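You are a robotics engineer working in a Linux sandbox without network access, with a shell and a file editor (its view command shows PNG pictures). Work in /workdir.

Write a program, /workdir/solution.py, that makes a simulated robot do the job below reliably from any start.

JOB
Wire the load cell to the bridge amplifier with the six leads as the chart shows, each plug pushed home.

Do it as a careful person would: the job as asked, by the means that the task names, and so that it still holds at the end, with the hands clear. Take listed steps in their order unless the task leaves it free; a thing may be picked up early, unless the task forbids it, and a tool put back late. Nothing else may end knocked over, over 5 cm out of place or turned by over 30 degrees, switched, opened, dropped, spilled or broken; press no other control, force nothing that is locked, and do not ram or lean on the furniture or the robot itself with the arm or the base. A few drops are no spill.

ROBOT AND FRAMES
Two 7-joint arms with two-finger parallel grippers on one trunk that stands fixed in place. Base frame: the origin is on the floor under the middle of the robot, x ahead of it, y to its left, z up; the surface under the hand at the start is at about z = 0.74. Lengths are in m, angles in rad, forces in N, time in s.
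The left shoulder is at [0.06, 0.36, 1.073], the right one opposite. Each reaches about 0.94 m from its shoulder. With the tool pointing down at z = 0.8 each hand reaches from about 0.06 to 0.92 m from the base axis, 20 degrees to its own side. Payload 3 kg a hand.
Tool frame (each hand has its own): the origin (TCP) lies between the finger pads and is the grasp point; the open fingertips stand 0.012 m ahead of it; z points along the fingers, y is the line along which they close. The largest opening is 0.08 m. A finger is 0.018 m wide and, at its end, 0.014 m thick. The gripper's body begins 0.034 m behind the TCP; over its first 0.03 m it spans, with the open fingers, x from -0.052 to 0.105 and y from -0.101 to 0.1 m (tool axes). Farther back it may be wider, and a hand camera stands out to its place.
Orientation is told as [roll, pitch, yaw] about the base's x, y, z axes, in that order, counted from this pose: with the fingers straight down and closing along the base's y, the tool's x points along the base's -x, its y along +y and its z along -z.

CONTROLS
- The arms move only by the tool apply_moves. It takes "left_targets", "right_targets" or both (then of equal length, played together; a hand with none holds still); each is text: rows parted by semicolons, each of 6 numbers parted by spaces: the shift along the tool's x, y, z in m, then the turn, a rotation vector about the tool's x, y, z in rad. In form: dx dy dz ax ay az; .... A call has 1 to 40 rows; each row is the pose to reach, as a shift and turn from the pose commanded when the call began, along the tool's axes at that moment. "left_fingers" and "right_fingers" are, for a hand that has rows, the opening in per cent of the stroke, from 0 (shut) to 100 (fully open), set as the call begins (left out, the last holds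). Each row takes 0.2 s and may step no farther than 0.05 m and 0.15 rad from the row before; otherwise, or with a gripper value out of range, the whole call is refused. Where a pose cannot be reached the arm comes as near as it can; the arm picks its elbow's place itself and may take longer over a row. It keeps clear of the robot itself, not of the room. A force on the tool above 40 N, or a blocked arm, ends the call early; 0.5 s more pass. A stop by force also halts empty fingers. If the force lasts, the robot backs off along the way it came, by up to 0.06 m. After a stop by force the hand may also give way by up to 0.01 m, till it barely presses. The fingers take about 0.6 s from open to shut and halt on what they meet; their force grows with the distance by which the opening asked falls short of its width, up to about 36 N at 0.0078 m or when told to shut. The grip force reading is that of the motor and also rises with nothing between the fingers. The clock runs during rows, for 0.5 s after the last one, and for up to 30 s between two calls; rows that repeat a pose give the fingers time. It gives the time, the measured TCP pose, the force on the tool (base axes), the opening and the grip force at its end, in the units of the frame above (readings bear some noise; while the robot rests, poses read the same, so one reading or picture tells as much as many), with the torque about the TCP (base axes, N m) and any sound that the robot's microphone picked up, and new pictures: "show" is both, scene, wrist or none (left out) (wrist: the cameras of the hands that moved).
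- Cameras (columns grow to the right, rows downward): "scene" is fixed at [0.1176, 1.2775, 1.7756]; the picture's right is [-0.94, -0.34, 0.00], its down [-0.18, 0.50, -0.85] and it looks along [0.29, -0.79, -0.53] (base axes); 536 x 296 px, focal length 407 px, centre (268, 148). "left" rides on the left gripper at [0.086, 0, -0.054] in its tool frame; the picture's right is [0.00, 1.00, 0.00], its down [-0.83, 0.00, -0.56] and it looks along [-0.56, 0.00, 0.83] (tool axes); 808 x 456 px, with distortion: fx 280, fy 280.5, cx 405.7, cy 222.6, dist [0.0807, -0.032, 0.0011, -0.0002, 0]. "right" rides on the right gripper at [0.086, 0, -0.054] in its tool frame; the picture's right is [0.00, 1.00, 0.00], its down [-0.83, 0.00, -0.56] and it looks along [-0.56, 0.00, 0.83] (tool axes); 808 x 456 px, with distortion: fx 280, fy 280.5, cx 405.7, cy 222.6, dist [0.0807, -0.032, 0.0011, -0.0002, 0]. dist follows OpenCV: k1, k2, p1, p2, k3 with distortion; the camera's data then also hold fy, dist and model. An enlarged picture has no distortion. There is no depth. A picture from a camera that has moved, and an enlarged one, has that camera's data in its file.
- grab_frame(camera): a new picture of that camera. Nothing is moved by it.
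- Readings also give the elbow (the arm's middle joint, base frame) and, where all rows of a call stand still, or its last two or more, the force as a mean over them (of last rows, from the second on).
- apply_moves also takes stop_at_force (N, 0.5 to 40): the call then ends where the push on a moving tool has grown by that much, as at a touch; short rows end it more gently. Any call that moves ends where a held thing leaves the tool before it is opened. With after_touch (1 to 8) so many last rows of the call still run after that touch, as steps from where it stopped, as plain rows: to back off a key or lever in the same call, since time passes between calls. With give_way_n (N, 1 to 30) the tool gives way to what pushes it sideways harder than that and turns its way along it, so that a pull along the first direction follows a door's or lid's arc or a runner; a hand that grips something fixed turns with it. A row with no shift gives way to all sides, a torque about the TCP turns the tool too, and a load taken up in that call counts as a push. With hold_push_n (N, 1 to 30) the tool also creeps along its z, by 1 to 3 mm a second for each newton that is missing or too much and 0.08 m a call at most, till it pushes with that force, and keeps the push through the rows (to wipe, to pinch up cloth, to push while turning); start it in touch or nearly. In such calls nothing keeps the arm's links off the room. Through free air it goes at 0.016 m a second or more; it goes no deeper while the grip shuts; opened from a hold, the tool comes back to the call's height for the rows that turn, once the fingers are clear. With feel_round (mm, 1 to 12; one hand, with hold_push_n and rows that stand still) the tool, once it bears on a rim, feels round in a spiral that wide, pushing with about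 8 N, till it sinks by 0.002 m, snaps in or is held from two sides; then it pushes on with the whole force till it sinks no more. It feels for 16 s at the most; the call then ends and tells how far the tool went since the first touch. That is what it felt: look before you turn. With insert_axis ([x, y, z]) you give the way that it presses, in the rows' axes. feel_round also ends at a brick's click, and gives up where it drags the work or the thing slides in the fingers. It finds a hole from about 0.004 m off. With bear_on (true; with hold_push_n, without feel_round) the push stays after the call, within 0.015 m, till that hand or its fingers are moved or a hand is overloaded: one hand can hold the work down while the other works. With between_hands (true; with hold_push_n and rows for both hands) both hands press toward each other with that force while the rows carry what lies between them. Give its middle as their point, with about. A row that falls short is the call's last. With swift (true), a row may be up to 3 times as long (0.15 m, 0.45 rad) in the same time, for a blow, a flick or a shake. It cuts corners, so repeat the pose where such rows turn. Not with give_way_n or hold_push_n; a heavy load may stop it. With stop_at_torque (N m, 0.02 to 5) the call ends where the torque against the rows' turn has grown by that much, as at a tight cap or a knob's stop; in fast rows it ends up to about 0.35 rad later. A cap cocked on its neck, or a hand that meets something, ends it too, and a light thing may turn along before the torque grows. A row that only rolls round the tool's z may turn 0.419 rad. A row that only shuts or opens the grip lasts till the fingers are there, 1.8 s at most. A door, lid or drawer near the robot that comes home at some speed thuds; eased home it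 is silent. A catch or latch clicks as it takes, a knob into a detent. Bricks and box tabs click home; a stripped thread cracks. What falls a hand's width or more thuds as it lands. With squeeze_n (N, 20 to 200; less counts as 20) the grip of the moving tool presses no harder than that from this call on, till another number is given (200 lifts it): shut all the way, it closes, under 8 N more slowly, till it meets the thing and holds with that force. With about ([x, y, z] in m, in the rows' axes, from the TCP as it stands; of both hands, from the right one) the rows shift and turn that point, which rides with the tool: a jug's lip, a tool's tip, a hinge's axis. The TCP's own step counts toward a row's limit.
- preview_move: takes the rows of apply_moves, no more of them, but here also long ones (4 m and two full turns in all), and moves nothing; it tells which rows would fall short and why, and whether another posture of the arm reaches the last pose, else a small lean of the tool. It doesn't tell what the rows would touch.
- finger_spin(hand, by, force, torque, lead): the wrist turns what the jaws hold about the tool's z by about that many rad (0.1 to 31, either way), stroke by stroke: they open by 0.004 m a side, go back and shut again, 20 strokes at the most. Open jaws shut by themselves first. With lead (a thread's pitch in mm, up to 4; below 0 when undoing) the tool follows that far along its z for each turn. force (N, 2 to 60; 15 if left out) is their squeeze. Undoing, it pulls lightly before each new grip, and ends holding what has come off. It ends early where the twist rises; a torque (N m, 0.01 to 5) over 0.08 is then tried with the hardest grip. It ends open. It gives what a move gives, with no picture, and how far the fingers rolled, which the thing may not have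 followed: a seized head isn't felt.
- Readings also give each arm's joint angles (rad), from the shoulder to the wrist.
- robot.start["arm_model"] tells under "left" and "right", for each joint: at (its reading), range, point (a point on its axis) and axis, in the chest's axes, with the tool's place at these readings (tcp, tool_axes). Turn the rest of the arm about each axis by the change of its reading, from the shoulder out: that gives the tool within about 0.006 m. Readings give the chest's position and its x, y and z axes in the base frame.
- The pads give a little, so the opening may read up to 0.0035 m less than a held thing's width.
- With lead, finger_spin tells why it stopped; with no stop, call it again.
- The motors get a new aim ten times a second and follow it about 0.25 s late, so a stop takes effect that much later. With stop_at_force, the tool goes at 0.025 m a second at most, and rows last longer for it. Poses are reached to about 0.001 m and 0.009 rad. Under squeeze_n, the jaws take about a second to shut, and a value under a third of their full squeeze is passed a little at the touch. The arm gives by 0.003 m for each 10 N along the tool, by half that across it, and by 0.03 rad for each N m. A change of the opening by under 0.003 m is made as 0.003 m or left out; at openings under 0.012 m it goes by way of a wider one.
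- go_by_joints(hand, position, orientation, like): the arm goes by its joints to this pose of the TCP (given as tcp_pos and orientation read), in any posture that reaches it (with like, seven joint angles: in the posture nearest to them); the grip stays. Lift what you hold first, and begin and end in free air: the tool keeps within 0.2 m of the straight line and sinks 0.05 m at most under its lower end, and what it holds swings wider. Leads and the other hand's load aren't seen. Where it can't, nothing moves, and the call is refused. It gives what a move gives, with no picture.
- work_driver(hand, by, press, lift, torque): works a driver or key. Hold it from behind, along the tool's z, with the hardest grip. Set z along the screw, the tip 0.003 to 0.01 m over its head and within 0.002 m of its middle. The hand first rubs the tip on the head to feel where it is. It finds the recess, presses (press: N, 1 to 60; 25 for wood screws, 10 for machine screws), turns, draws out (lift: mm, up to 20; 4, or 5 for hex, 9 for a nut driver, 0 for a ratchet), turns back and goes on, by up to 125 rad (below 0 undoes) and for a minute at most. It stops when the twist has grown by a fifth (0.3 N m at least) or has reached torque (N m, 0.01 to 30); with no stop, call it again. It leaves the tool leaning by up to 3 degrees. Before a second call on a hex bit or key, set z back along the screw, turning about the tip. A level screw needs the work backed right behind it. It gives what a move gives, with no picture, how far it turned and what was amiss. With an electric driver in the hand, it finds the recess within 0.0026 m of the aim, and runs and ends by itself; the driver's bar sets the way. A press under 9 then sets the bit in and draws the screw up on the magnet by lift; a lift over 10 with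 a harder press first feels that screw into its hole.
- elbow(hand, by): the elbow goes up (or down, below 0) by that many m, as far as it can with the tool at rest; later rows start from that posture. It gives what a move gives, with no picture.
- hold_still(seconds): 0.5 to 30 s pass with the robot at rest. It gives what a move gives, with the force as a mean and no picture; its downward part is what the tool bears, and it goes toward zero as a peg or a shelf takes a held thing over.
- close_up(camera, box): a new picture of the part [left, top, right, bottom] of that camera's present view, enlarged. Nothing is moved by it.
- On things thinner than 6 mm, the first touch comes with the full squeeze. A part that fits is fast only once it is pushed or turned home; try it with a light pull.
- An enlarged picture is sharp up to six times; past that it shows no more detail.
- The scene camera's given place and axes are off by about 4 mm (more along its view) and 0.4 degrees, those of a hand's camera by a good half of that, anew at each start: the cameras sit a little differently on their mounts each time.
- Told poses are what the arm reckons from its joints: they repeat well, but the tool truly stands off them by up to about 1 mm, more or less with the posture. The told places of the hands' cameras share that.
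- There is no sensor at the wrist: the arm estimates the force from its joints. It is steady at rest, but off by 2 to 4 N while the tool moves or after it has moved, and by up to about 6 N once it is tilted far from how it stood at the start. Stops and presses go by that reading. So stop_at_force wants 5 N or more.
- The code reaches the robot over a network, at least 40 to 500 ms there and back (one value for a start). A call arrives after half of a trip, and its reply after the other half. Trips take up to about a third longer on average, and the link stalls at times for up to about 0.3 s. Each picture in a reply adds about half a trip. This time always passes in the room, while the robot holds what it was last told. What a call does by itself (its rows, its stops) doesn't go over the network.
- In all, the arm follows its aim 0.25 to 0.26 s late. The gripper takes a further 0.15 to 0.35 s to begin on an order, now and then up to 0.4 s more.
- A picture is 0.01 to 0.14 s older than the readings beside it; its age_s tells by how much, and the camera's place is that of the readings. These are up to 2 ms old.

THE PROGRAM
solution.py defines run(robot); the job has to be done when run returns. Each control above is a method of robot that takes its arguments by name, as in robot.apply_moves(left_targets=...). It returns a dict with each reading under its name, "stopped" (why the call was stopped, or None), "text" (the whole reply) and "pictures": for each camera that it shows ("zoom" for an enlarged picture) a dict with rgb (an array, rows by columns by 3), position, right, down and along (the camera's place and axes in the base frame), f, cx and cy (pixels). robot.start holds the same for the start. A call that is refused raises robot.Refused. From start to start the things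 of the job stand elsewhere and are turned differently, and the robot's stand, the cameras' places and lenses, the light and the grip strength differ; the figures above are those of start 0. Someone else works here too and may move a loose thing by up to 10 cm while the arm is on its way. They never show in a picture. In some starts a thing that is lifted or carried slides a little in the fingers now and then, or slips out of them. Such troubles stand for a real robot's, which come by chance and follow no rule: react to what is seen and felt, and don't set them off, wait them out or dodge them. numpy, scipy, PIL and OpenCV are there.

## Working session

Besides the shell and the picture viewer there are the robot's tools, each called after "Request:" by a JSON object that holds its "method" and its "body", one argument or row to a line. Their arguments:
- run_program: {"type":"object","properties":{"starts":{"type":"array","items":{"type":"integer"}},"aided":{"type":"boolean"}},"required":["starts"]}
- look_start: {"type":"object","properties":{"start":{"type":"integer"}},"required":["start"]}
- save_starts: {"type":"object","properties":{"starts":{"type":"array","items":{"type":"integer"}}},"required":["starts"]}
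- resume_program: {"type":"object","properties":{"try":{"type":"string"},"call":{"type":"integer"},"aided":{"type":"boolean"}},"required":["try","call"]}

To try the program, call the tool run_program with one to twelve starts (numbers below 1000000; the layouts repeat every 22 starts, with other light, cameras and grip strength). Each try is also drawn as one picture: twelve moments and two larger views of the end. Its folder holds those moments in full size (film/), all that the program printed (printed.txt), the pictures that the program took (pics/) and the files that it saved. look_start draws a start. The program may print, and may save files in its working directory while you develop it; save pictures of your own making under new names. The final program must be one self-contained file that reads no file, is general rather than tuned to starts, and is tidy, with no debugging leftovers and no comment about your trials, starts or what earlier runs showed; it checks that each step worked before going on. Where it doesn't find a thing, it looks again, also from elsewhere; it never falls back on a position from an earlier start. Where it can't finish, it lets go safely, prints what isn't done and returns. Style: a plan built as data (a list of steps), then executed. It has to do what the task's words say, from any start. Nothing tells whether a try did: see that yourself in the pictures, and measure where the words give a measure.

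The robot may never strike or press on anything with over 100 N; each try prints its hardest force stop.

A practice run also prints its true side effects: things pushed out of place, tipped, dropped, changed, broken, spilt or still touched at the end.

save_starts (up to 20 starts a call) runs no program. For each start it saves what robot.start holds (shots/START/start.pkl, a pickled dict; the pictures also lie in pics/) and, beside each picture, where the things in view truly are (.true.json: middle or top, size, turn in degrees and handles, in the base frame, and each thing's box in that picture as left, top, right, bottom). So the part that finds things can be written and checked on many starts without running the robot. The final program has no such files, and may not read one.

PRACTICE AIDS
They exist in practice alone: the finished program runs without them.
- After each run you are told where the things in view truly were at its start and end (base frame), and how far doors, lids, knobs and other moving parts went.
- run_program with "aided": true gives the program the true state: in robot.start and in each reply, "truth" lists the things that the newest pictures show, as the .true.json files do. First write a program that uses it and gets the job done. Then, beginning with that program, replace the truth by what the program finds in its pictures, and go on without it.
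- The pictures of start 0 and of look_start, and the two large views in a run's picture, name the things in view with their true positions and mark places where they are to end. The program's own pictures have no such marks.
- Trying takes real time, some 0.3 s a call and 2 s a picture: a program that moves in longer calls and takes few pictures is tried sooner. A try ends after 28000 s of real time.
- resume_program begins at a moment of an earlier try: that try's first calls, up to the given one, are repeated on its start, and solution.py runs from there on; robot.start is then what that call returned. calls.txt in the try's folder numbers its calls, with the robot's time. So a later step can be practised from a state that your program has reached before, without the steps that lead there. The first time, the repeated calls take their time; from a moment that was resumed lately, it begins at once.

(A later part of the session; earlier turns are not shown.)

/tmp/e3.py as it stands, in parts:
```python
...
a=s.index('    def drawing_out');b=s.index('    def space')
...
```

Request:
{"method": "run_program", "body": {
  "starts": [220,221,222,223,224,225,226,227,228,229,230,231]
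}}

```text
start 220: the program ran to its end; ended at 1128 s after 531 calls; force stops 0; side effects: none; picture: runs/067_start220/film.png
truly, at the start (base frame, m): red lead middle [0.766, 0.161, 0.742]; red plug middle [0.667, 0.263, 0.746], turned 41.0 degrees; red plug middle [0.705, 0.289, 0.746], turned -150.0 degrees; blue lead middle [0.507, -0.464, 0.742]; blue plug middle [0.511, -0.322, 0.746], turned 7.0 degrees; blue plug middle [0.557, -0.331, 0.746], turned 165.0 degrees; green lead middle [0.547, -0.172, 0.743]; green plug middle [0.506, -0.036, 0.746], turned 9.0 degrees; green plug middle [0.551, -0.032, 0.746], turned 8.0 degrees; white lead middle [0.683, -0.475, 0.742]; white plug middle [0.645, -0.338, 0.746], turned -178.0 degrees; white plug middle [0.691, -0.333, 0.746], turned -180.0 degrees; yellow lead middle [0.593, 0.114, 0.742]; yellow plug middle [0.553, 0.25, 0.746], turned 169.0 degrees; yellow plug middle [0.598, 0.256, 0.746], turned 15.0 degrees; black lead middle [0.607, -0.149, 0.742]
truly, at the end (base frame, m): red lead middle [0.618, 0.016, 0.758]; red plug middle [0.735, 0.162, 0.78], turned -88.0 degrees; red plug middle [0.736, -0.11, 0.78], turned -85.0 degrees; blue lead middle [0.626, -0.034, 0.759]; blue plug middle [0.736, 0.126, 0.78], turned -80.0 degrees; blue plug middle [0.741, -0.184, 0.78], turned -84.0 degrees; green lead middle [0.64, -0.09, 0.755]; green plug middle [0.737, 0.089, 0.78], turned -87.0 degrees; green plug middle [0.743, -0.257, 0.78], turned -84.0 degrees; white lead middle [0.641, -0.127, 0.756]; white plug middle [0.738, 0.052, 0.78], turned -85.0 degrees; white plug middle [0.746, -0.294, 0.78], turned -57.0 degrees; yellow lead middle [0.616, -0.105, 0.758]; yellow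 plug middle [0.74, 0.015, 0.78], turned -89.0 degrees; yellow plug middle [0.742, -0.221, 0.78], turned 91.0 degrees; black lead middle [0.607, -0.087, 0.752]
All twelve plugs are home.

start 221: the program ran to its end; ended at 1261 s after 536 calls; force stops 0; side effects: none; picture: runs/067_start221/film.png
truly, at the start (base frame, m): red lead middle [0.721, 0.253, 0.742]; red plug middle [0.732, 0.382, 0.746], turned 87.0 degrees; red plug middle [0.778, 0.387, 0.746], turned -177.0 degrees; blue lead middle [0.537, -0.347, 0.742]; blue plug middle [0.507, -0.209, 0.746], turned 22.0 degrees; blue plug middle [0.553, -0.206, 0.746], turned 180.0 degrees; green lead middle [0.646, -0.104, 0.742]; green plug middle [0.641, 0.038, 0.746], turned 169.0 degrees; green plug middle [0.687, 0.032, 0.746], turned 167.0 degrees; white lead middle [0.784, -0.471, 0.742]; white plug middle [0.742, -0.336, 0.746], turned -176.0 degrees; white plug middle [0.787, -0.329, 0.746], turned -177.0 degrees; yellow lead middle [0.578, 0.274, 0.742]; yellow plug middle [0.515, 0.401, 0.746], turned -175.0 degrees; yellow plug middle [0.559, 0.415, 0.746], turned 23.0 degrees; black lead middle [0.507, -0.136, 0.742]
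truly, at the end (base frame, m): red lead middle [0.616, 0.077, 0.756]; red plug middle [0.719, 0.204, 0.78], turned 93.0 degrees; red plug middle [0.746, -0.067, 0.78], turned -84.0 degrees; blue lead middle [0.622, 0.004, 0.759]; blue plug middle [0.722, 0.167, 0.78], turned 91.0 degrees; blue plug middle [0.746, -0.141, 0.78], turned 89.0 degrees; green lead middle [0.634, -0.046, 0.754]; green plug middle [0.724, 0.13, 0.78], turned 91.0 degrees; green plug middle [0.746, -0.215, 0.78], turned 83.0 degrees; white lead middle [0.634, -0.083, 0.758]; white plug middle [0.727, 0.093, 0.78], turned -81.0 degrees; white plug middle [0.746, -0.252, 0.78], turned -84.0 degrees; yellow lead middle [0.611, -0.065, 0.758]; yellow plug middle [0.729, 0.056, 0.78], turned -86.0 degrees; yellow plug middle [0.745, -0.178, 0.78], turned -76.0 degrees; black lead middle [0.605, -0.041, 0.753]
All twelve plugs are home.

start 222: the program ran to its end; ended at 1061 s after 474 calls; force stops 0; side effects: none; picture: runs/067_start222/film.png
truly, at the start (base frame, m): red lead middle [0.674, 0.193, 0.742]; red plug middle [0.64, 0.331, 0.746], turned 26.0 degrees; red plug middle [0.686, 0.335, 0.746], turned -179.0 degrees; blue lead middle [0.546, -0.29, 0.742]; blue plug middle [0.544, -0.148, 0.746], turned 10.0 degrees; blue plug middle [0.589, -0.155, 0.746], turned 168.0 degrees; green lead middle [0.663, -0.084, 0.742]; green plug middle [0.62, 0.052, 0.746], turned -176.0 degrees; green plug middle [0.666, 0.058, 0.746], turned -177.0 degrees; white lead middle [0.651, -0.378, 0.742]; white plug middle [0.62, -0.24, 0.746], turned 180.0 degrees; white plug middle [0.665, -0.237, 0.746], turned 178.0 degrees; yellow lead middle [0.505, 0.222,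 0.742]; yellow plug middle [0.437, 0.347, 0.746], turned -173.0 degrees; yellow plug middle [0.481, 0.362, 0.746], turned 25.0 degrees; black lead middle [0.481, -0.077, 0.742]
truly, at the end (base frame, m): red lead middle [0.607, 0.093, 0.757]; red plug middle [0.708, 0.242, 0.78], turned -87.0 degrees; red plug middle [0.741, -0.024, 0.78], turned 76.0 degrees; blue lead middle [0.613, 0.045, 0.756]; blue plug middle [0.711, 0.205, 0.78], turned -85.0 degrees; blue plug middle [0.74, -0.098, 0.78], turned -14.0 degrees; green lead middle [0.624, -0.006, 0.754]; green plug middle [0.712, 0.168, 0.78], turned 90.0 degrees; green plug middle [0.74, -0.172, 0.78], turned 86.0 degrees; white lead middle [0.623, -0.048, 0.756]; white plug middle [0.714, 0.131, 0.78], turned -79.0 degrees; white plug middle [0.739, -0.209, 0.78], turned -21.0 degrees; yellow lead middle [0.601, -0.024, 0.757]; yellow plug middle [0.716, 0.094, 0.78], turned 93.0 degrees; yellow plug middle [0.74, -0.135, 0.78], turned 83.0 degrees; black lead middle [0.616, -0.018, 0.77]
All twelve plugs are home.

start 223: the program ran to its end; ended at 1220 s after 556 calls; force stops 0; side effects: none; picture: runs/067_start223/film.png
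truly, at the start (base frame, m): red lead middle [0.819, 0.135, 0.742]; red plug middle [0.748, 0.258, 0.746], turned 23.0 degrees; red plug middle [0.791, 0.274, 0.746], turned -163.0 degrees; blue lead middle [0.57, -0.404, 0.742]; blue plug middle [0.504, -0.279, 0.746], turned 162.0 degrees; blue plug middle [0.547, -0.265, 0.746], turned 9.0 degrees; green lead middle [0.697, -0.157, 0.742]; green plug middle [0.639, -0.028, 0.746], turned -168.0 degrees; green plug middle [0.684, -0.016, 0.746], turned -166.0 degrees; white lead middle [0.696, -0.382, 0.742]; white plug middle [0.609, -0.27, 0.746], turned -155.0 degrees; white plug middle [0.649, -0.248, 0.746], turned -157.0 degrees; yellow lead middle [0.636, 0.208, 0.742]; yellow plug middle [0.567, 0.323, 0.746], turned -153.0 degrees; yellow plug middle [0.605, 0.349, 0.746], turned 38.0 degrees; black lead middle [0.533, -0.183, 0.742]
truly, at the end (base frame, m): red lead middle [0.641, -0.016, 0.761]; red plug middle [0.711, 0.131, 0.78], turned -78.0 degrees; red plug middle [0.747, -0.132, 0.78], turned 85.0 degrees; blue lead middle [0.616, -0.068, 0.753]; blue plug middle [0.718, 0.095, 0.78], turned -67.0 degrees; blue plug middle [0.741, -0.206, 0.78], turned -35.0 degrees; green lead middle [0.625, -0.115, 0.756]; green plug middle [0.725, 0.058, 0.78], turned -74.0 degrees; green plug middle [0.736, -0.279, 0.78], turned 81.0 degrees; white lead middle [0.627, -0.15, 0.754]; white plug middle [0.732, 0.022, 0.78], turned 99.0 degrees; white plug middle [0.733, -0.316, 0.78], turned -87.0 degrees; yellow lead middle [0.642, -0.134, 0.766]; yellow plug middle [0.741, -0.014, 0.78], turned 101.0 degrees; yellow plug middle [0.738, -0.242, 0.78], turned 84.0 degrees; black lead middle [0.613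, -0.114, 0.756]
All twelve plugs are home.

start 224: the program ran to its end; ended at 1211 s after 471 calls; force stops 0; side effects: none; picture: runs/067_start224/film.png
truly, at the start (base frame, m): red lead middle [0.635, 0.235, 0.742]; red plug middle [0.678, 0.371, 0.746], turned -6.0 degrees; red plug middle [0.719, 0.35, 0.746], turned 150.0 degrees; blue lead middle [0.654, -0.389, 0.743]; blue plug middle [0.561, -0.279, 0.746], turned 36.0 degrees; blue plug middle [0.604, -0.259, 0.746], turned -149.0 degrees; green lead middle [0.64, -0.15, 0.743]; green plug middle [0.565, -0.026, 0.746], turned -173.0 degrees; green plug middle [0.61, -0.018, 0.746], turned -174.0 degrees; white lead middle [0.722, -0.411, 0.743]; white plug middle [0.676, -0.283, 0.746], turned 11.0 degrees; white plug middle [0.719, -0.264, 0.746], turned -174.0 degrees; yellow lead middle [0.427, 0.14, 0.742]; yellow plug middle [0.48, 0.272, 0.746], turned 137.0 degrees; yellow plug middle [0.519, 0.248, 0.746], turned -25.0 degrees; black lead middle [0.57, -0.09, 0.742]
truly, at the end (base frame, m): red lead middle [0.651, 0.037, 0.759]; red plug middle [0.751, 0.19, 0.78], turned -76.0 degrees; red plug middle [0.784, -0.071, 0.78], turned -85.0 degrees; blue lead middle [0.66, -0.013, 0.757]; blue plug middle [0.757, 0.153, 0.78], turned -78.0 degrees; blue plug middle [0.791, -0.144, 0.78], turned -74.0 degrees; green lead middle [0.678, -0.069, 0.756]; green plug middle [0.764, 0.117, 0.78], turned 98.0 degrees; green plug middle [0.798, -0.218, 0.78], turned 93.0 degrees; white lead middle [0.699, -0.093, 0.765]; white plug middle [0.771, 0.081, 0.78], turned 101.0 degrees; white plug middle [0.802, -0.255, 0.78], turned 97.0 degrees; yellow lead middle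 [0.658, -0.077, 0.76]; yellow plug middle [0.777, 0.044, 0.78], turned -80.0 degrees; yellow plug middle [0.795, -0.181, 0.78], turned -77.0 degrees; black lead middle [0.652, -0.064, 0.754]
All twelve plugs are home.

start 225: the program ran to its end; ended at 1583 s after 682 calls; force stops 0; side effects: none; picture: runs/067_start225/film.png
truly, at the start (base frame, m): red lead middle [0.825, 0.226, 0.775]; red plug middle [0.797, 0.349, 0.746], turned 7.0 degrees; red plug middle [0.844, 0.355, 0.746], turned -175.0 degrees; blue lead middle [0.697, -0.447, 0.744]; blue plug middle [0.601, -0.34, 0.746], turned 15.0 degrees; blue plug middle [0.64, -0.318, 0.746], turned 22.0 degrees; green lead middle [0.773, -0.098, 0.742]; green plug middle [0.696, 0.021, 0.746], turned -159.0 degrees; green plug middle [0.738, 0.039, 0.746], turned -161.0 degrees; white lead middle [0.67, -0.39, 0.743]; white plug middle [0.675, -0.245, 0.746], turned 161.0 degrees; white plug middle [0.721, -0.262, 0.746], turned 7.0 degrees; yellow lead middle [0.647, 0.161, 0.742]; yellow plug middle [0.578, 0.285, 0.746], turned -172.0 degrees; yellow plug middle [0.621, 0.3, 0.746], turned 26.0 degrees; black lead middle [0.623, -0.139, 0.742]
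truly, at the end (base frame, m): red lead middle [0.69, 0.001, 0.769]; red plug middle [0.786, 0.152, 0.78], turned -92.0 degrees; red plug middle [0.794, -0.118, 0.78], turned 84.0 degrees; blue lead middle [0.688, -0.044, 0.767]; blue plug middle [0.785, 0.115, 0.78], turned -96.0 degrees; blue plug middle [0.787, -0.192, 0.78], turned 86.0 degrees; green lead middle [0.676, -0.082, 0.774]; green plug middle [0.785, 0.078, 0.78], turned 89.0 degrees; green plug middle [0.78, -0.265, 0.78], turned 89.0 degrees; white lead middle [0.678, -0.126, 0.755]; white plug middle [0.784, 0.041, 0.78], turned -89.0 degrees; white plug middle [0.776, -0.302, 0.78], turned 82.0 degrees; yellow lead middle [0.658, -0.104, 0.764]; yellow plug middle [0.783, 0.004, 0.78], turned -93.0 degrees; yellow plug middle [0.784, -0.229, 0.78], turned 82.0 degrees; black lead middle [0.653, -0.089, 0.754]
All twelve plugs are home.

start 226: the program ran to its end; ended at 1047 s after 486 calls; force stops 0; side effects: none; picture: runs/067_start226/film.png
truly, at the start (base frame, m): red lead middle [0.71, 0.203, 0.742]; red plug middle [0.701, 0.315, 0.746], turned 145.0 degrees; red plug middle [0.742, 0.338, 0.746], turned -153.0 degrees; blue lead middle [0.689, -0.255, 0.742]; blue plug middle [0.651, -0.118, 0.746], turned 25.0 degrees; blue plug middle [0.697, -0.114, 0.746], turned -177.0 degrees; green lead middle [0.736, -0.047, 0.742]; green plug middle [0.667, 0.077, 0.746], turned -164.0 degrees; green plug middle [0.71, 0.093, 0.746], turned 169.0 degrees; white lead middle [0.754, -0.485, 0.742]; white plug middle [0.737, -0.344, 0.746], turned 174.0 degrees; white plug middle [0.783, -0.346, 0.746], turned 172.0 degrees; yellow lead middle [0.555, 0.28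, 0.742]; yellow plug middle [0.593, 0.417, 0.746], turned 143.0 degrees; yellow plug middle [0.635, 0.397, 0.746], turned -19.0 degrees; black lead middle [0.54, -0.056, 0.742]
truly, at the end (base frame, m): red lead middle [0.678, 0.095, 0.76]; red plug middle [0.785, 0.208, 0.78], turned -87.0 degrees; red plug middle [0.792, -0.052, 0.78], turned 87.0 degrees; blue lead middle [0.686, 0.014, 0.76]; blue plug middle [0.793, -0.126, 0.78], turned -87.0 degrees; blue plug middle [0.787, 0.171, 0.78], turned -86.0 degrees; green lead middle [0.695, -0.03, 0.757]; green plug middle [0.794, -0.2, 0.78], turned 90.0 degrees; green plug middle [0.788, 0.135, 0.78], turned 92.0 degrees; white lead middle [0.686, -0.071, 0.759]; white plug middle [0.789, 0.097, 0.78], turned -85.0 degrees; white plug middle [0.795, -0.236, 0.78], turned 84.0 degrees; yellow lead middle [0.665, -0.04, 0.76]; yellow plug middle [0.79, 0.061, 0.78], turned -90.0 degrees; yellow plug middle [0.794, -0.163, 0.78], turned 94.0 degrees; black lead middle [0.657, -0.038, 0.755]
All twelve plugs are home.

start 227: the program ran to its end; ended at 1090 s after 488 calls; force stops 0; side effects: none; picture: runs/067_start227/film.png
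truly, at the start (base frame, m): red lead middle [0.752, 0.291, 0.742]; red plug middle [0.648, 0.389, 0.746], turned 40.0 degrees; red plug middle [0.685, 0.417, 0.746], turned -147.0 degrees; blue lead middle [0.602, -0.328, 0.743]; blue plug middle [0.504, -0.224, 0.746], turned 35.0 degrees; blue plug middle [0.543, -0.202, 0.746], turned 32.0 degrees; green lead middle [0.627, -0.12, 0.742]; green plug middle [0.605, 0.02, 0.746], turned 174.0 degrees; green plug middle [0.651, 0.02, 0.746], turned 172.0 degrees; white lead middle [0.684, -0.398, 0.743]; white plug middle [0.644, -0.262, 0.746], turned -173.0 degrees; white plug middle [0.69, -0.257, 0.746], turned -176.0 degrees; yellow lead middle [0.544, 0.189, 0.742]; yellow plug middle [0.461, 0.307, 0.746], turned -167.0 degrees; yellow plug middle [0.505, 0.322, 0.746], turned 22.0 degrees; black lead middle [0.446, -0.024, 0.742]
truly, at the end (base frame, m): red lead middle [0.612, 0.075, 0.755]; red plug middle [0.74, 0.207, 0.78], turned 77.0 degrees; red plug middle [0.722, -0.065, 0.78], turned -88.0 degrees; blue lead middle [0.634, 0.017, 0.766]; blue plug middle [0.738, 0.17, 0.78], turned -96.0 degrees; blue plug middle [0.719, -0.139, 0.78], turned 89.0 degrees; green lead middle [0.627, -0.035, 0.754]; green plug middle [0.737, 0.133, 0.78], turned -89.0 degrees; green plug middle [0.717, -0.213, 0.78], turned -78.0 degrees; white lead middle [0.625, -0.073, 0.758]; white plug middle [0.736, 0.096, 0.78], turned -90.0 degrees; white plug middle [0.716, -0.25, 0.78], turned -86.0 degrees; yellow lead middle [0.602, -0.043, 0.759]; yellow plug middle [0.735, 0.059, 0.78], turned 88.0 degrees; yellow plug middle [0.718, -0.176, 0.78], turned -75.0 degrees; black lead middle [0.595, -0.026, 0.753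]
All twelve plugs are home.

start 228: the program ran to its end; ended at 1061 s after 474 calls; force stops 0; side effects: none; picture: runs/067_start228/film.png
truly, at the start (base frame, m): red lead middle [0.641, 0.358, 0.742]; red plug middle [0.675, 0.495, 0.746], turned -3.0 degrees; red plug middle [0.717, 0.477, 0.746], turned 154.0 degrees; blue lead middle [0.444, -0.259, 0.742]; blue plug middle [0.496, -0.127, 0.746], turned -12.0 degrees; blue plug middle [0.535, -0.151, 0.746], turned 146.0 degrees; green lead middle [0.662, -0.096, 0.742]; green plug middle [0.623, 0.04, 0.746], turned -177.0 degrees; green plug middle [0.669, 0.045, 0.746], turned -179.0 degrees; white lead middle [0.602, -0.389, 0.742]; white plug middle [0.655, -0.257, 0.746], turned 145.0 degrees; white plug middle [0.694, -0.281, 0.746], turned 143.0 degrees; yellow lead middle [0.389, 0.229, 0.742]; yellow plug middle [0.405, 0.37, 0.746], turned 152.0 degrees; yellow plug middle [0.449, 0.357, 0.746], turned -10.0 degrees; black lead middle [0.474, -0.049, 0.742]
truly, at the end (base frame, m): red lead middle [0.6, 0.116, 0.757]; red plug middle [0.701, 0.254, 0.78], turned -77.0 degrees; red plug middle [0.742, -0.009, 0.78], turned 81.0 degrees; blue lead middle [0.603, 0.059, 0.758]; blue plug middle [0.707, 0.217, 0.78], turned -77.0 degrees; blue plug middle [0.731, -0.083, 0.78], turned 41.0 degrees; green lead middle [0.612, 0.011, 0.753]; green plug middle [0.714, 0.181, 0.78], turned -74.0 degrees; green plug middle [0.722, -0.156, 0.78], turned 80.0 degrees; white lead middle [0.617, -0.028, 0.759]; white plug middle [0.72, 0.145, 0.78], turned -83.0 degrees; white plug middle [0.717, -0.192, 0.78], turned 79.0 degrees; yellow lead middle [0.599, -0.01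, 0.758]; yellow plug middle [0.726, 0.108, 0.779], turned -71.0 degrees; yellow plug middle [0.727, -0.119, 0.78], turned -95.0 degrees; black lead middle [0.6, 0.014, 0.755]
All twelve plugs are home.

start 229: the program ran to its end; ended at 1204 s after 532 calls; force stops 0; side effects: none; picture: runs/067_start229/film.png
truly, at the start (base frame, m): red lead middle [0.685, 0.271, 0.742]; red plug middle [0.725, 0.408, 0.746], turned -5.0 degrees; red plug middle [0.766, 0.387, 0.746], turned 151.0 degrees; blue lead middle [0.449, -0.44, 0.742]; blue plug middle [0.511, -0.312, 0.746], turned -16.0 degrees; blue plug middle [0.549, -0.338, 0.746], turned 142.0 degrees; green lead middle [0.699, -0.146, 0.742]; green plug middle [0.639, -0.018, 0.746], turned -167.0 degrees; green plug middle [0.683, -0.005, 0.746], turned -167.0 degrees; white lead middle [0.643, -0.403, 0.742]; white plug middle [0.622, -0.263, 0.746], turned 175.0 degrees; white plug middle [0.668, -0.263, 0.746], turned 174.0 degrees; yellow lead middle [0.554, 0.25, 0.742]; yellow plug middle [0.585, 0.389, 0.746], turned 146.0 degrees; yellow plug middle [0.628, 0.372, 0.746], turned -16.0 degrees; black lead middle [0.536, -0.205, 0.742]
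truly, at the end (base frame, m): red lead middle [0.617, 0.036, 0.755]; red plug middle [0.741, 0.157, 0.78], turned -87.0 degrees; red plug middle [0.739, -0.092, 0.78], turned 74.0 degrees; blue lead middle [0.615, -0.016, 0.757]; blue plug middle [0.742, 0.12, 0.78], turned -84.0 degrees; blue plug middle [0.726, -0.165, 0.78], turned 79.0 degrees; green lead middle [0.618, -0.066, 0.756]; green plug middle [0.742, 0.083, 0.78], turned 89.0 degrees; green plug middle [0.712, -0.237, 0.78], turned 75.0 degrees; white lead middle [0.615, -0.104, 0.754]; white plug middle [0.742, 0.046, 0.78], turned -88.0 degrees; white plug middle [0.706, -0.274, 0.78], turned -88.0 degrees; yellow lead middle [0.602, -0.081, 0.758]; yellow plug middle [0.742, 0.009, 0.78], turned -87.0 degrees; yellow plug middle [0.719, -0.201, 0.78], turned -99.0 degrees; black lead middle [0.603, -0.088, 0.755]
All twelve plugs are home.

start 230: the program ran to its end; ended at 1158 s after 520 calls; force stops 0; side effects: none; picture: runs/067_start230/film.png
truly, at the start (base frame, m): red lead middle [0.575, 0.152, 0.743]; red plug middle [0.564, 0.293, 0.746], turned -3.0 degrees; red plug middle [0.611, 0.289, 0.746], turned 0.0 degrees; blue lead middle [0.634, -0.349, 0.742]; blue plug middle [0.54, -0.243, 0.746], turned 35.0 degrees; blue plug middle [0.579, -0.218, 0.746], turned -151.0 degrees; green lead middle [0.682, -0.053, 0.742]; green plug middle [0.631, 0.079, 0.746], turned -174.0 degrees; green plug middle [0.676, 0.088, 0.746], turned -176.0 degrees; white lead middle [0.72, -0.366, 0.742]; white plug middle [0.644, -0.246, 0.746], turned -162.0 degrees; white plug middle [0.687, -0.228, 0.746], turned -163.0 degrees; yellow lead middle [0.545, 0.169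, 0.744]; yellow plug middle [0.452, 0.278, 0.746], turned -149.0 degrees; yellow plug middle [0.493, 0.298, 0.746], turned -151.0 degrees; black lead middle [0.545, -0.138, 0.742]
truly, at the end (base frame, m): red lead middle [0.604, 0.044, 0.761]; red plug middle [0.695, 0.201, 0.78], turned -76.0 degrees; red plug middle [0.745, -0.067, 0.78], turned 82.0 degrees; blue lead middle [0.611, -0.004, 0.758]; blue plug middle [0.703, 0.165, 0.78], turned -69.0 degrees; blue plug middle [0.745, -0.141, 0.78], turned -88.0 degrees; green lead middle [0.626, -0.051, 0.759]; green plug middle [0.709, 0.129, 0.78], turned -80.0 degrees; green plug middle [0.746, -0.215, 0.78], turned 89.0 degrees; white lead middle [0.628, -0.09, 0.757]; white plug middle [0.716, 0.092, 0.78], turned -79.0 degrees; white plug middle [0.746, -0.252, 0.78], turned -80.0 degrees; yellow lead middle [0.608, -0.069, 0.758]; yellow plug middle [0.723, 0.056, 0.78], turned 100.0 degrees; yellow plug middle [0.746, -0.178, 0.78], turned 88.0 degrees; black lead middle [0.622, -0.01, 0.753]
All twelve plugs are home.

start 231: the program ran to its end; ended at 1199 s after 529 calls; force stops 0; side effects: none; picture: runs/067_start231/film.png
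truly, at the start (base frame, m): red lead middle [0.803, 0.136, 0.742]; red plug middle [0.781, 0.276, 0.746], turned 152.0 degrees; red plug middle [0.828, 0.276, 0.746], turned 177.0 degrees; blue lead middle [0.608, -0.385, 0.742]; blue plug middle [0.56, -0.251, 0.746], turned 46.0 degrees; blue plug middle [0.605, -0.243, 0.746], turned -172.0 degrees; green lead middle [0.615, -0.146, 0.742]; green plug middle [0.674, -0.017, 0.746], turned 142.0 degrees; green plug middle [0.713, -0.043, 0.746], turned 139.0 degrees; white lead middle [0.737, -0.466, 0.742]; white plug middle [0.681, -0.335, 0.746], turned -170.0 degrees; white plug middle [0.726, -0.324, 0.746], turned -172.0 degrees; yellow lead middle [0.734, 0.235, 0.742]; yellow plug middle [0.696, 0.363, 0.746], turned -166.0 degrees; yellow plug middle [0.739, 0.38, 0.746], turned 25.0 degrees; black lead middle [0.581, -0.227, 0.744]
truly, at the end (base frame, m): red lead middle [0.71, 0.024, 0.77]; red plug middle [0.788, 0.153, 0.78], turned -92.0 degrees; red plug middle [0.801, -0.121, 0.779], turned 87.0 degrees; blue lead middle [0.678, -0.04, 0.758]; blue plug middle [0.786, 0.116, 0.78], turned 85.0 degrees; blue plug middle [0.796, -0.195, 0.78], turned -94.0 degrees; green lead middle [0.687, -0.094, 0.754]; green plug middle [0.785, 0.079, 0.78], turned -90.0 degrees; green plug middle [0.789, -0.268, 0.78], turned -93.0 degrees; white lead middle [0.682, -0.129, 0.759]; white plug middle [0.783, 0.042, 0.78], turned 70.0 degrees; white plug middle [0.786, -0.305, 0.78], turned 83.0 degrees; yellow lead middle [0.662, -0.1, 0.758]; yellow plug middle [0.781, 0.005, 0.78], turned -91.0 degrees; yellow plug middle [0.792, -0.232, 0.78], turned 83.0 degrees; black lead middle [0.656, -0.091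, 0.753]
All twelve plugs are home.
```

```bash
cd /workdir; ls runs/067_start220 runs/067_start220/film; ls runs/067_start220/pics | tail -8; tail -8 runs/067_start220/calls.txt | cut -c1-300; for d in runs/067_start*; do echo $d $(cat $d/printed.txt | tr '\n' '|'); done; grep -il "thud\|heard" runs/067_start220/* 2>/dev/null
```

```text
runs/067_start220:
calls.txt
film
film.png
pics
printed.txt
solution.py

runs/067_start220/film:
00_0s.png
01_41s.png
02_79s.png
03_130s.png
04_206s.png
05_256s.png
06_373s.png
07_463s.png
08_647s.png
09_890s.png
10_987s.png
11_1128s.png
573_left.json
573_left.png
574_right.json
574_right.png
580_left.json
580_left.png
581_right.json
581_right.png
524 1111.9 s go_by_joints
525 1115.0 s apply_moves
526 1119.4 s go_by_joints
527 1122.2 s apply_moves
528 1122.2 s grab_frame
529 1122.3 s grab_frame
530 1125.4 s apply_moves
531 1128.4 s apply_moves
runs/067_start220 All twelve plugs are home.|
runs/067_start221 All twelve plugs are home.|
runs/067_start222 All twelve plugs are home.|
runs/067_start223 All twelve plugs are home.|
runs/067_start224 All twelve plugs are home.|
runs/067_start225 All twelve plugs are home.|
runs/067_start226 All twelve plugs are home.|
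runs/067_start227 All twelve plugs are home.|
runs/067_start228 All twelve plugs are home.|
runs/067_start229 All twelve plugs are home.|
runs/067_start230 All twelve plugs are home.|
runs/067_start231 All twelve plugs are home.|
runs/067_start220/solution.py
```

View /workdir/runs/067_start225/film.png

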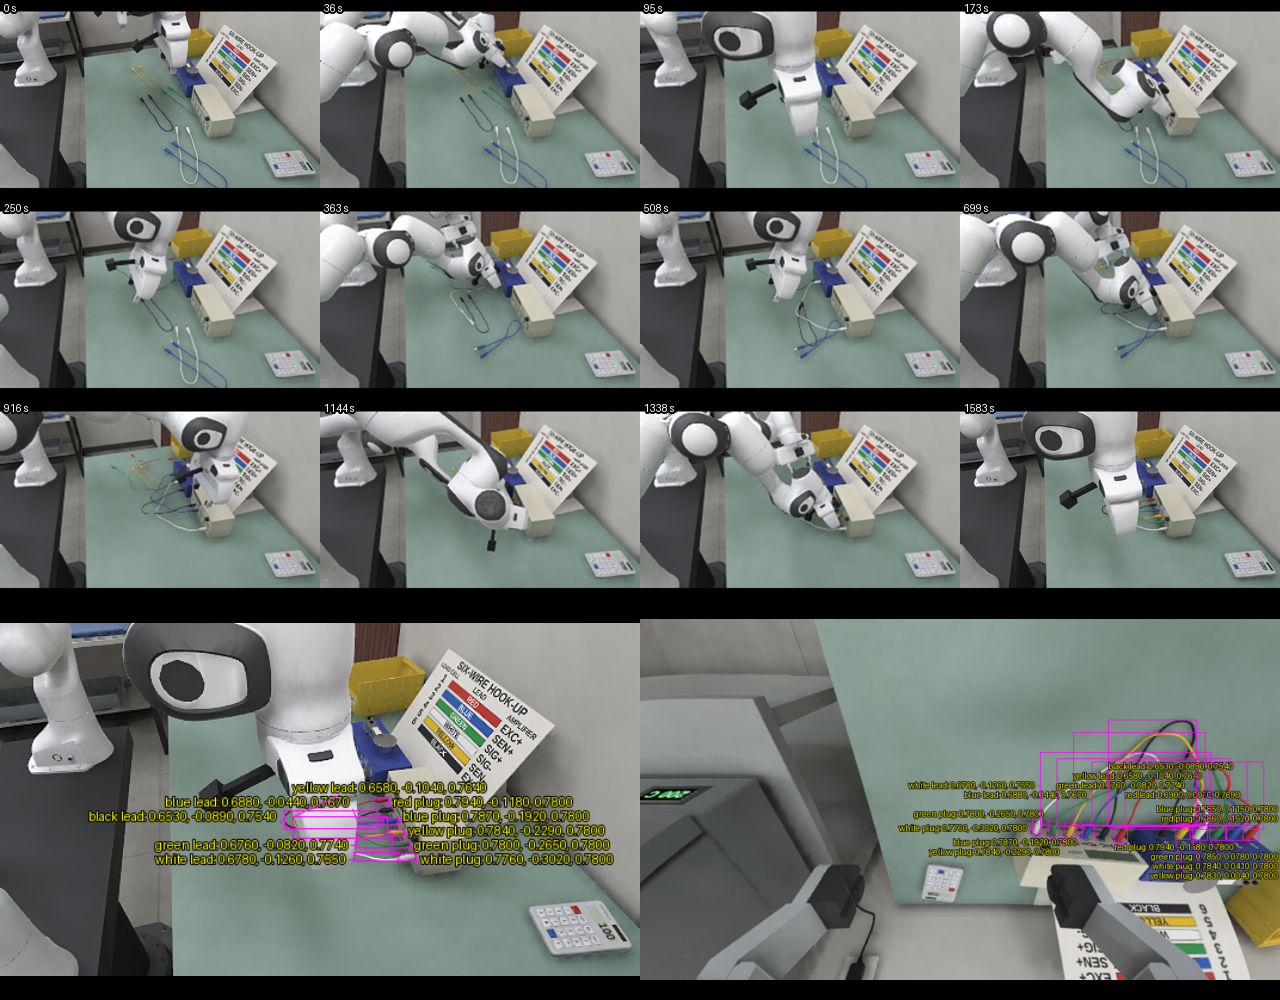

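```bash
cd /workdir && cat > endview.py <<'EOF'
import sys,glob,cv2,numpy as np
run=sys.argv[1]; starts=sys.argv[2:]
rows=[]
for s in starts:
    d=f'runs/{run}_start{s}/pics'
    ims=[]
    for h in ('left','right'):
        f=sorted(glob.glob(f'{d}/*_{h}.png'),key=lambda p:int(p.split('/')[-1].split('_')[0]))[-1]
        im=cv2.imread(f)[::-1,::-1]
        im=cv2.resize(im[130:400,170:640],None,fx=1.7,fy=1.7,interpolation=cv2.INTER_CUBIC)
        cv2.putText(im,f'{s} {h}',(5,20),0,0.7,(0,0,255),2)
        ims.append(im)
    rows.append(np.hstack(ims))
cv2.imwrite('view/a.png',np.vstack(rows))
EOF
python endview.py 067 220 221 222
```

```text
(no output)
```

View /workdir/view/a.png

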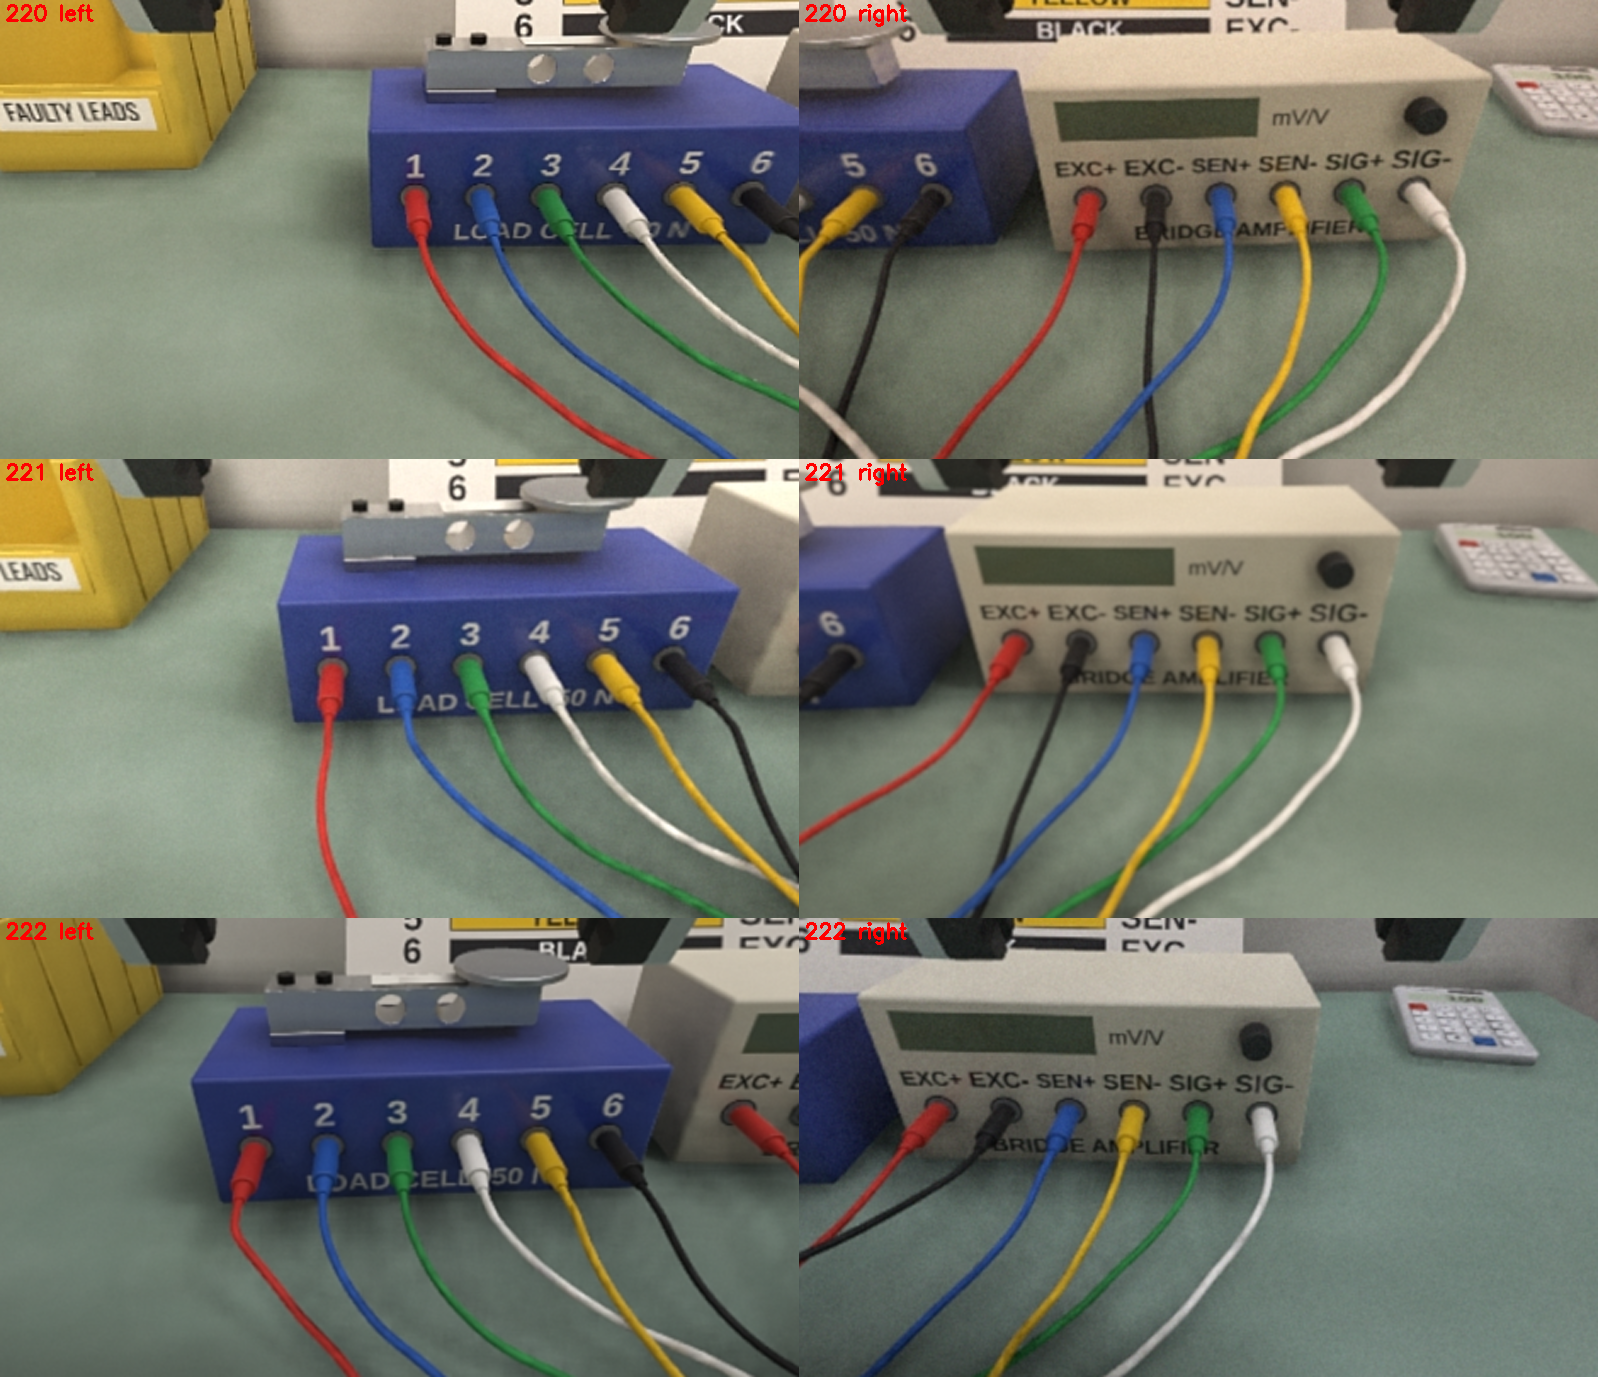

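```bash
cd /workdir && sed -i 's/im\[130:400,170:640\],None,fx=1.7,fy=1.7/im[200:320,200:660],None,fx=1.7,fy=1.7/' endview.py && python endview.py 067 223 224 225 226 227 228 229 230 231
```

```text
(no output)
```

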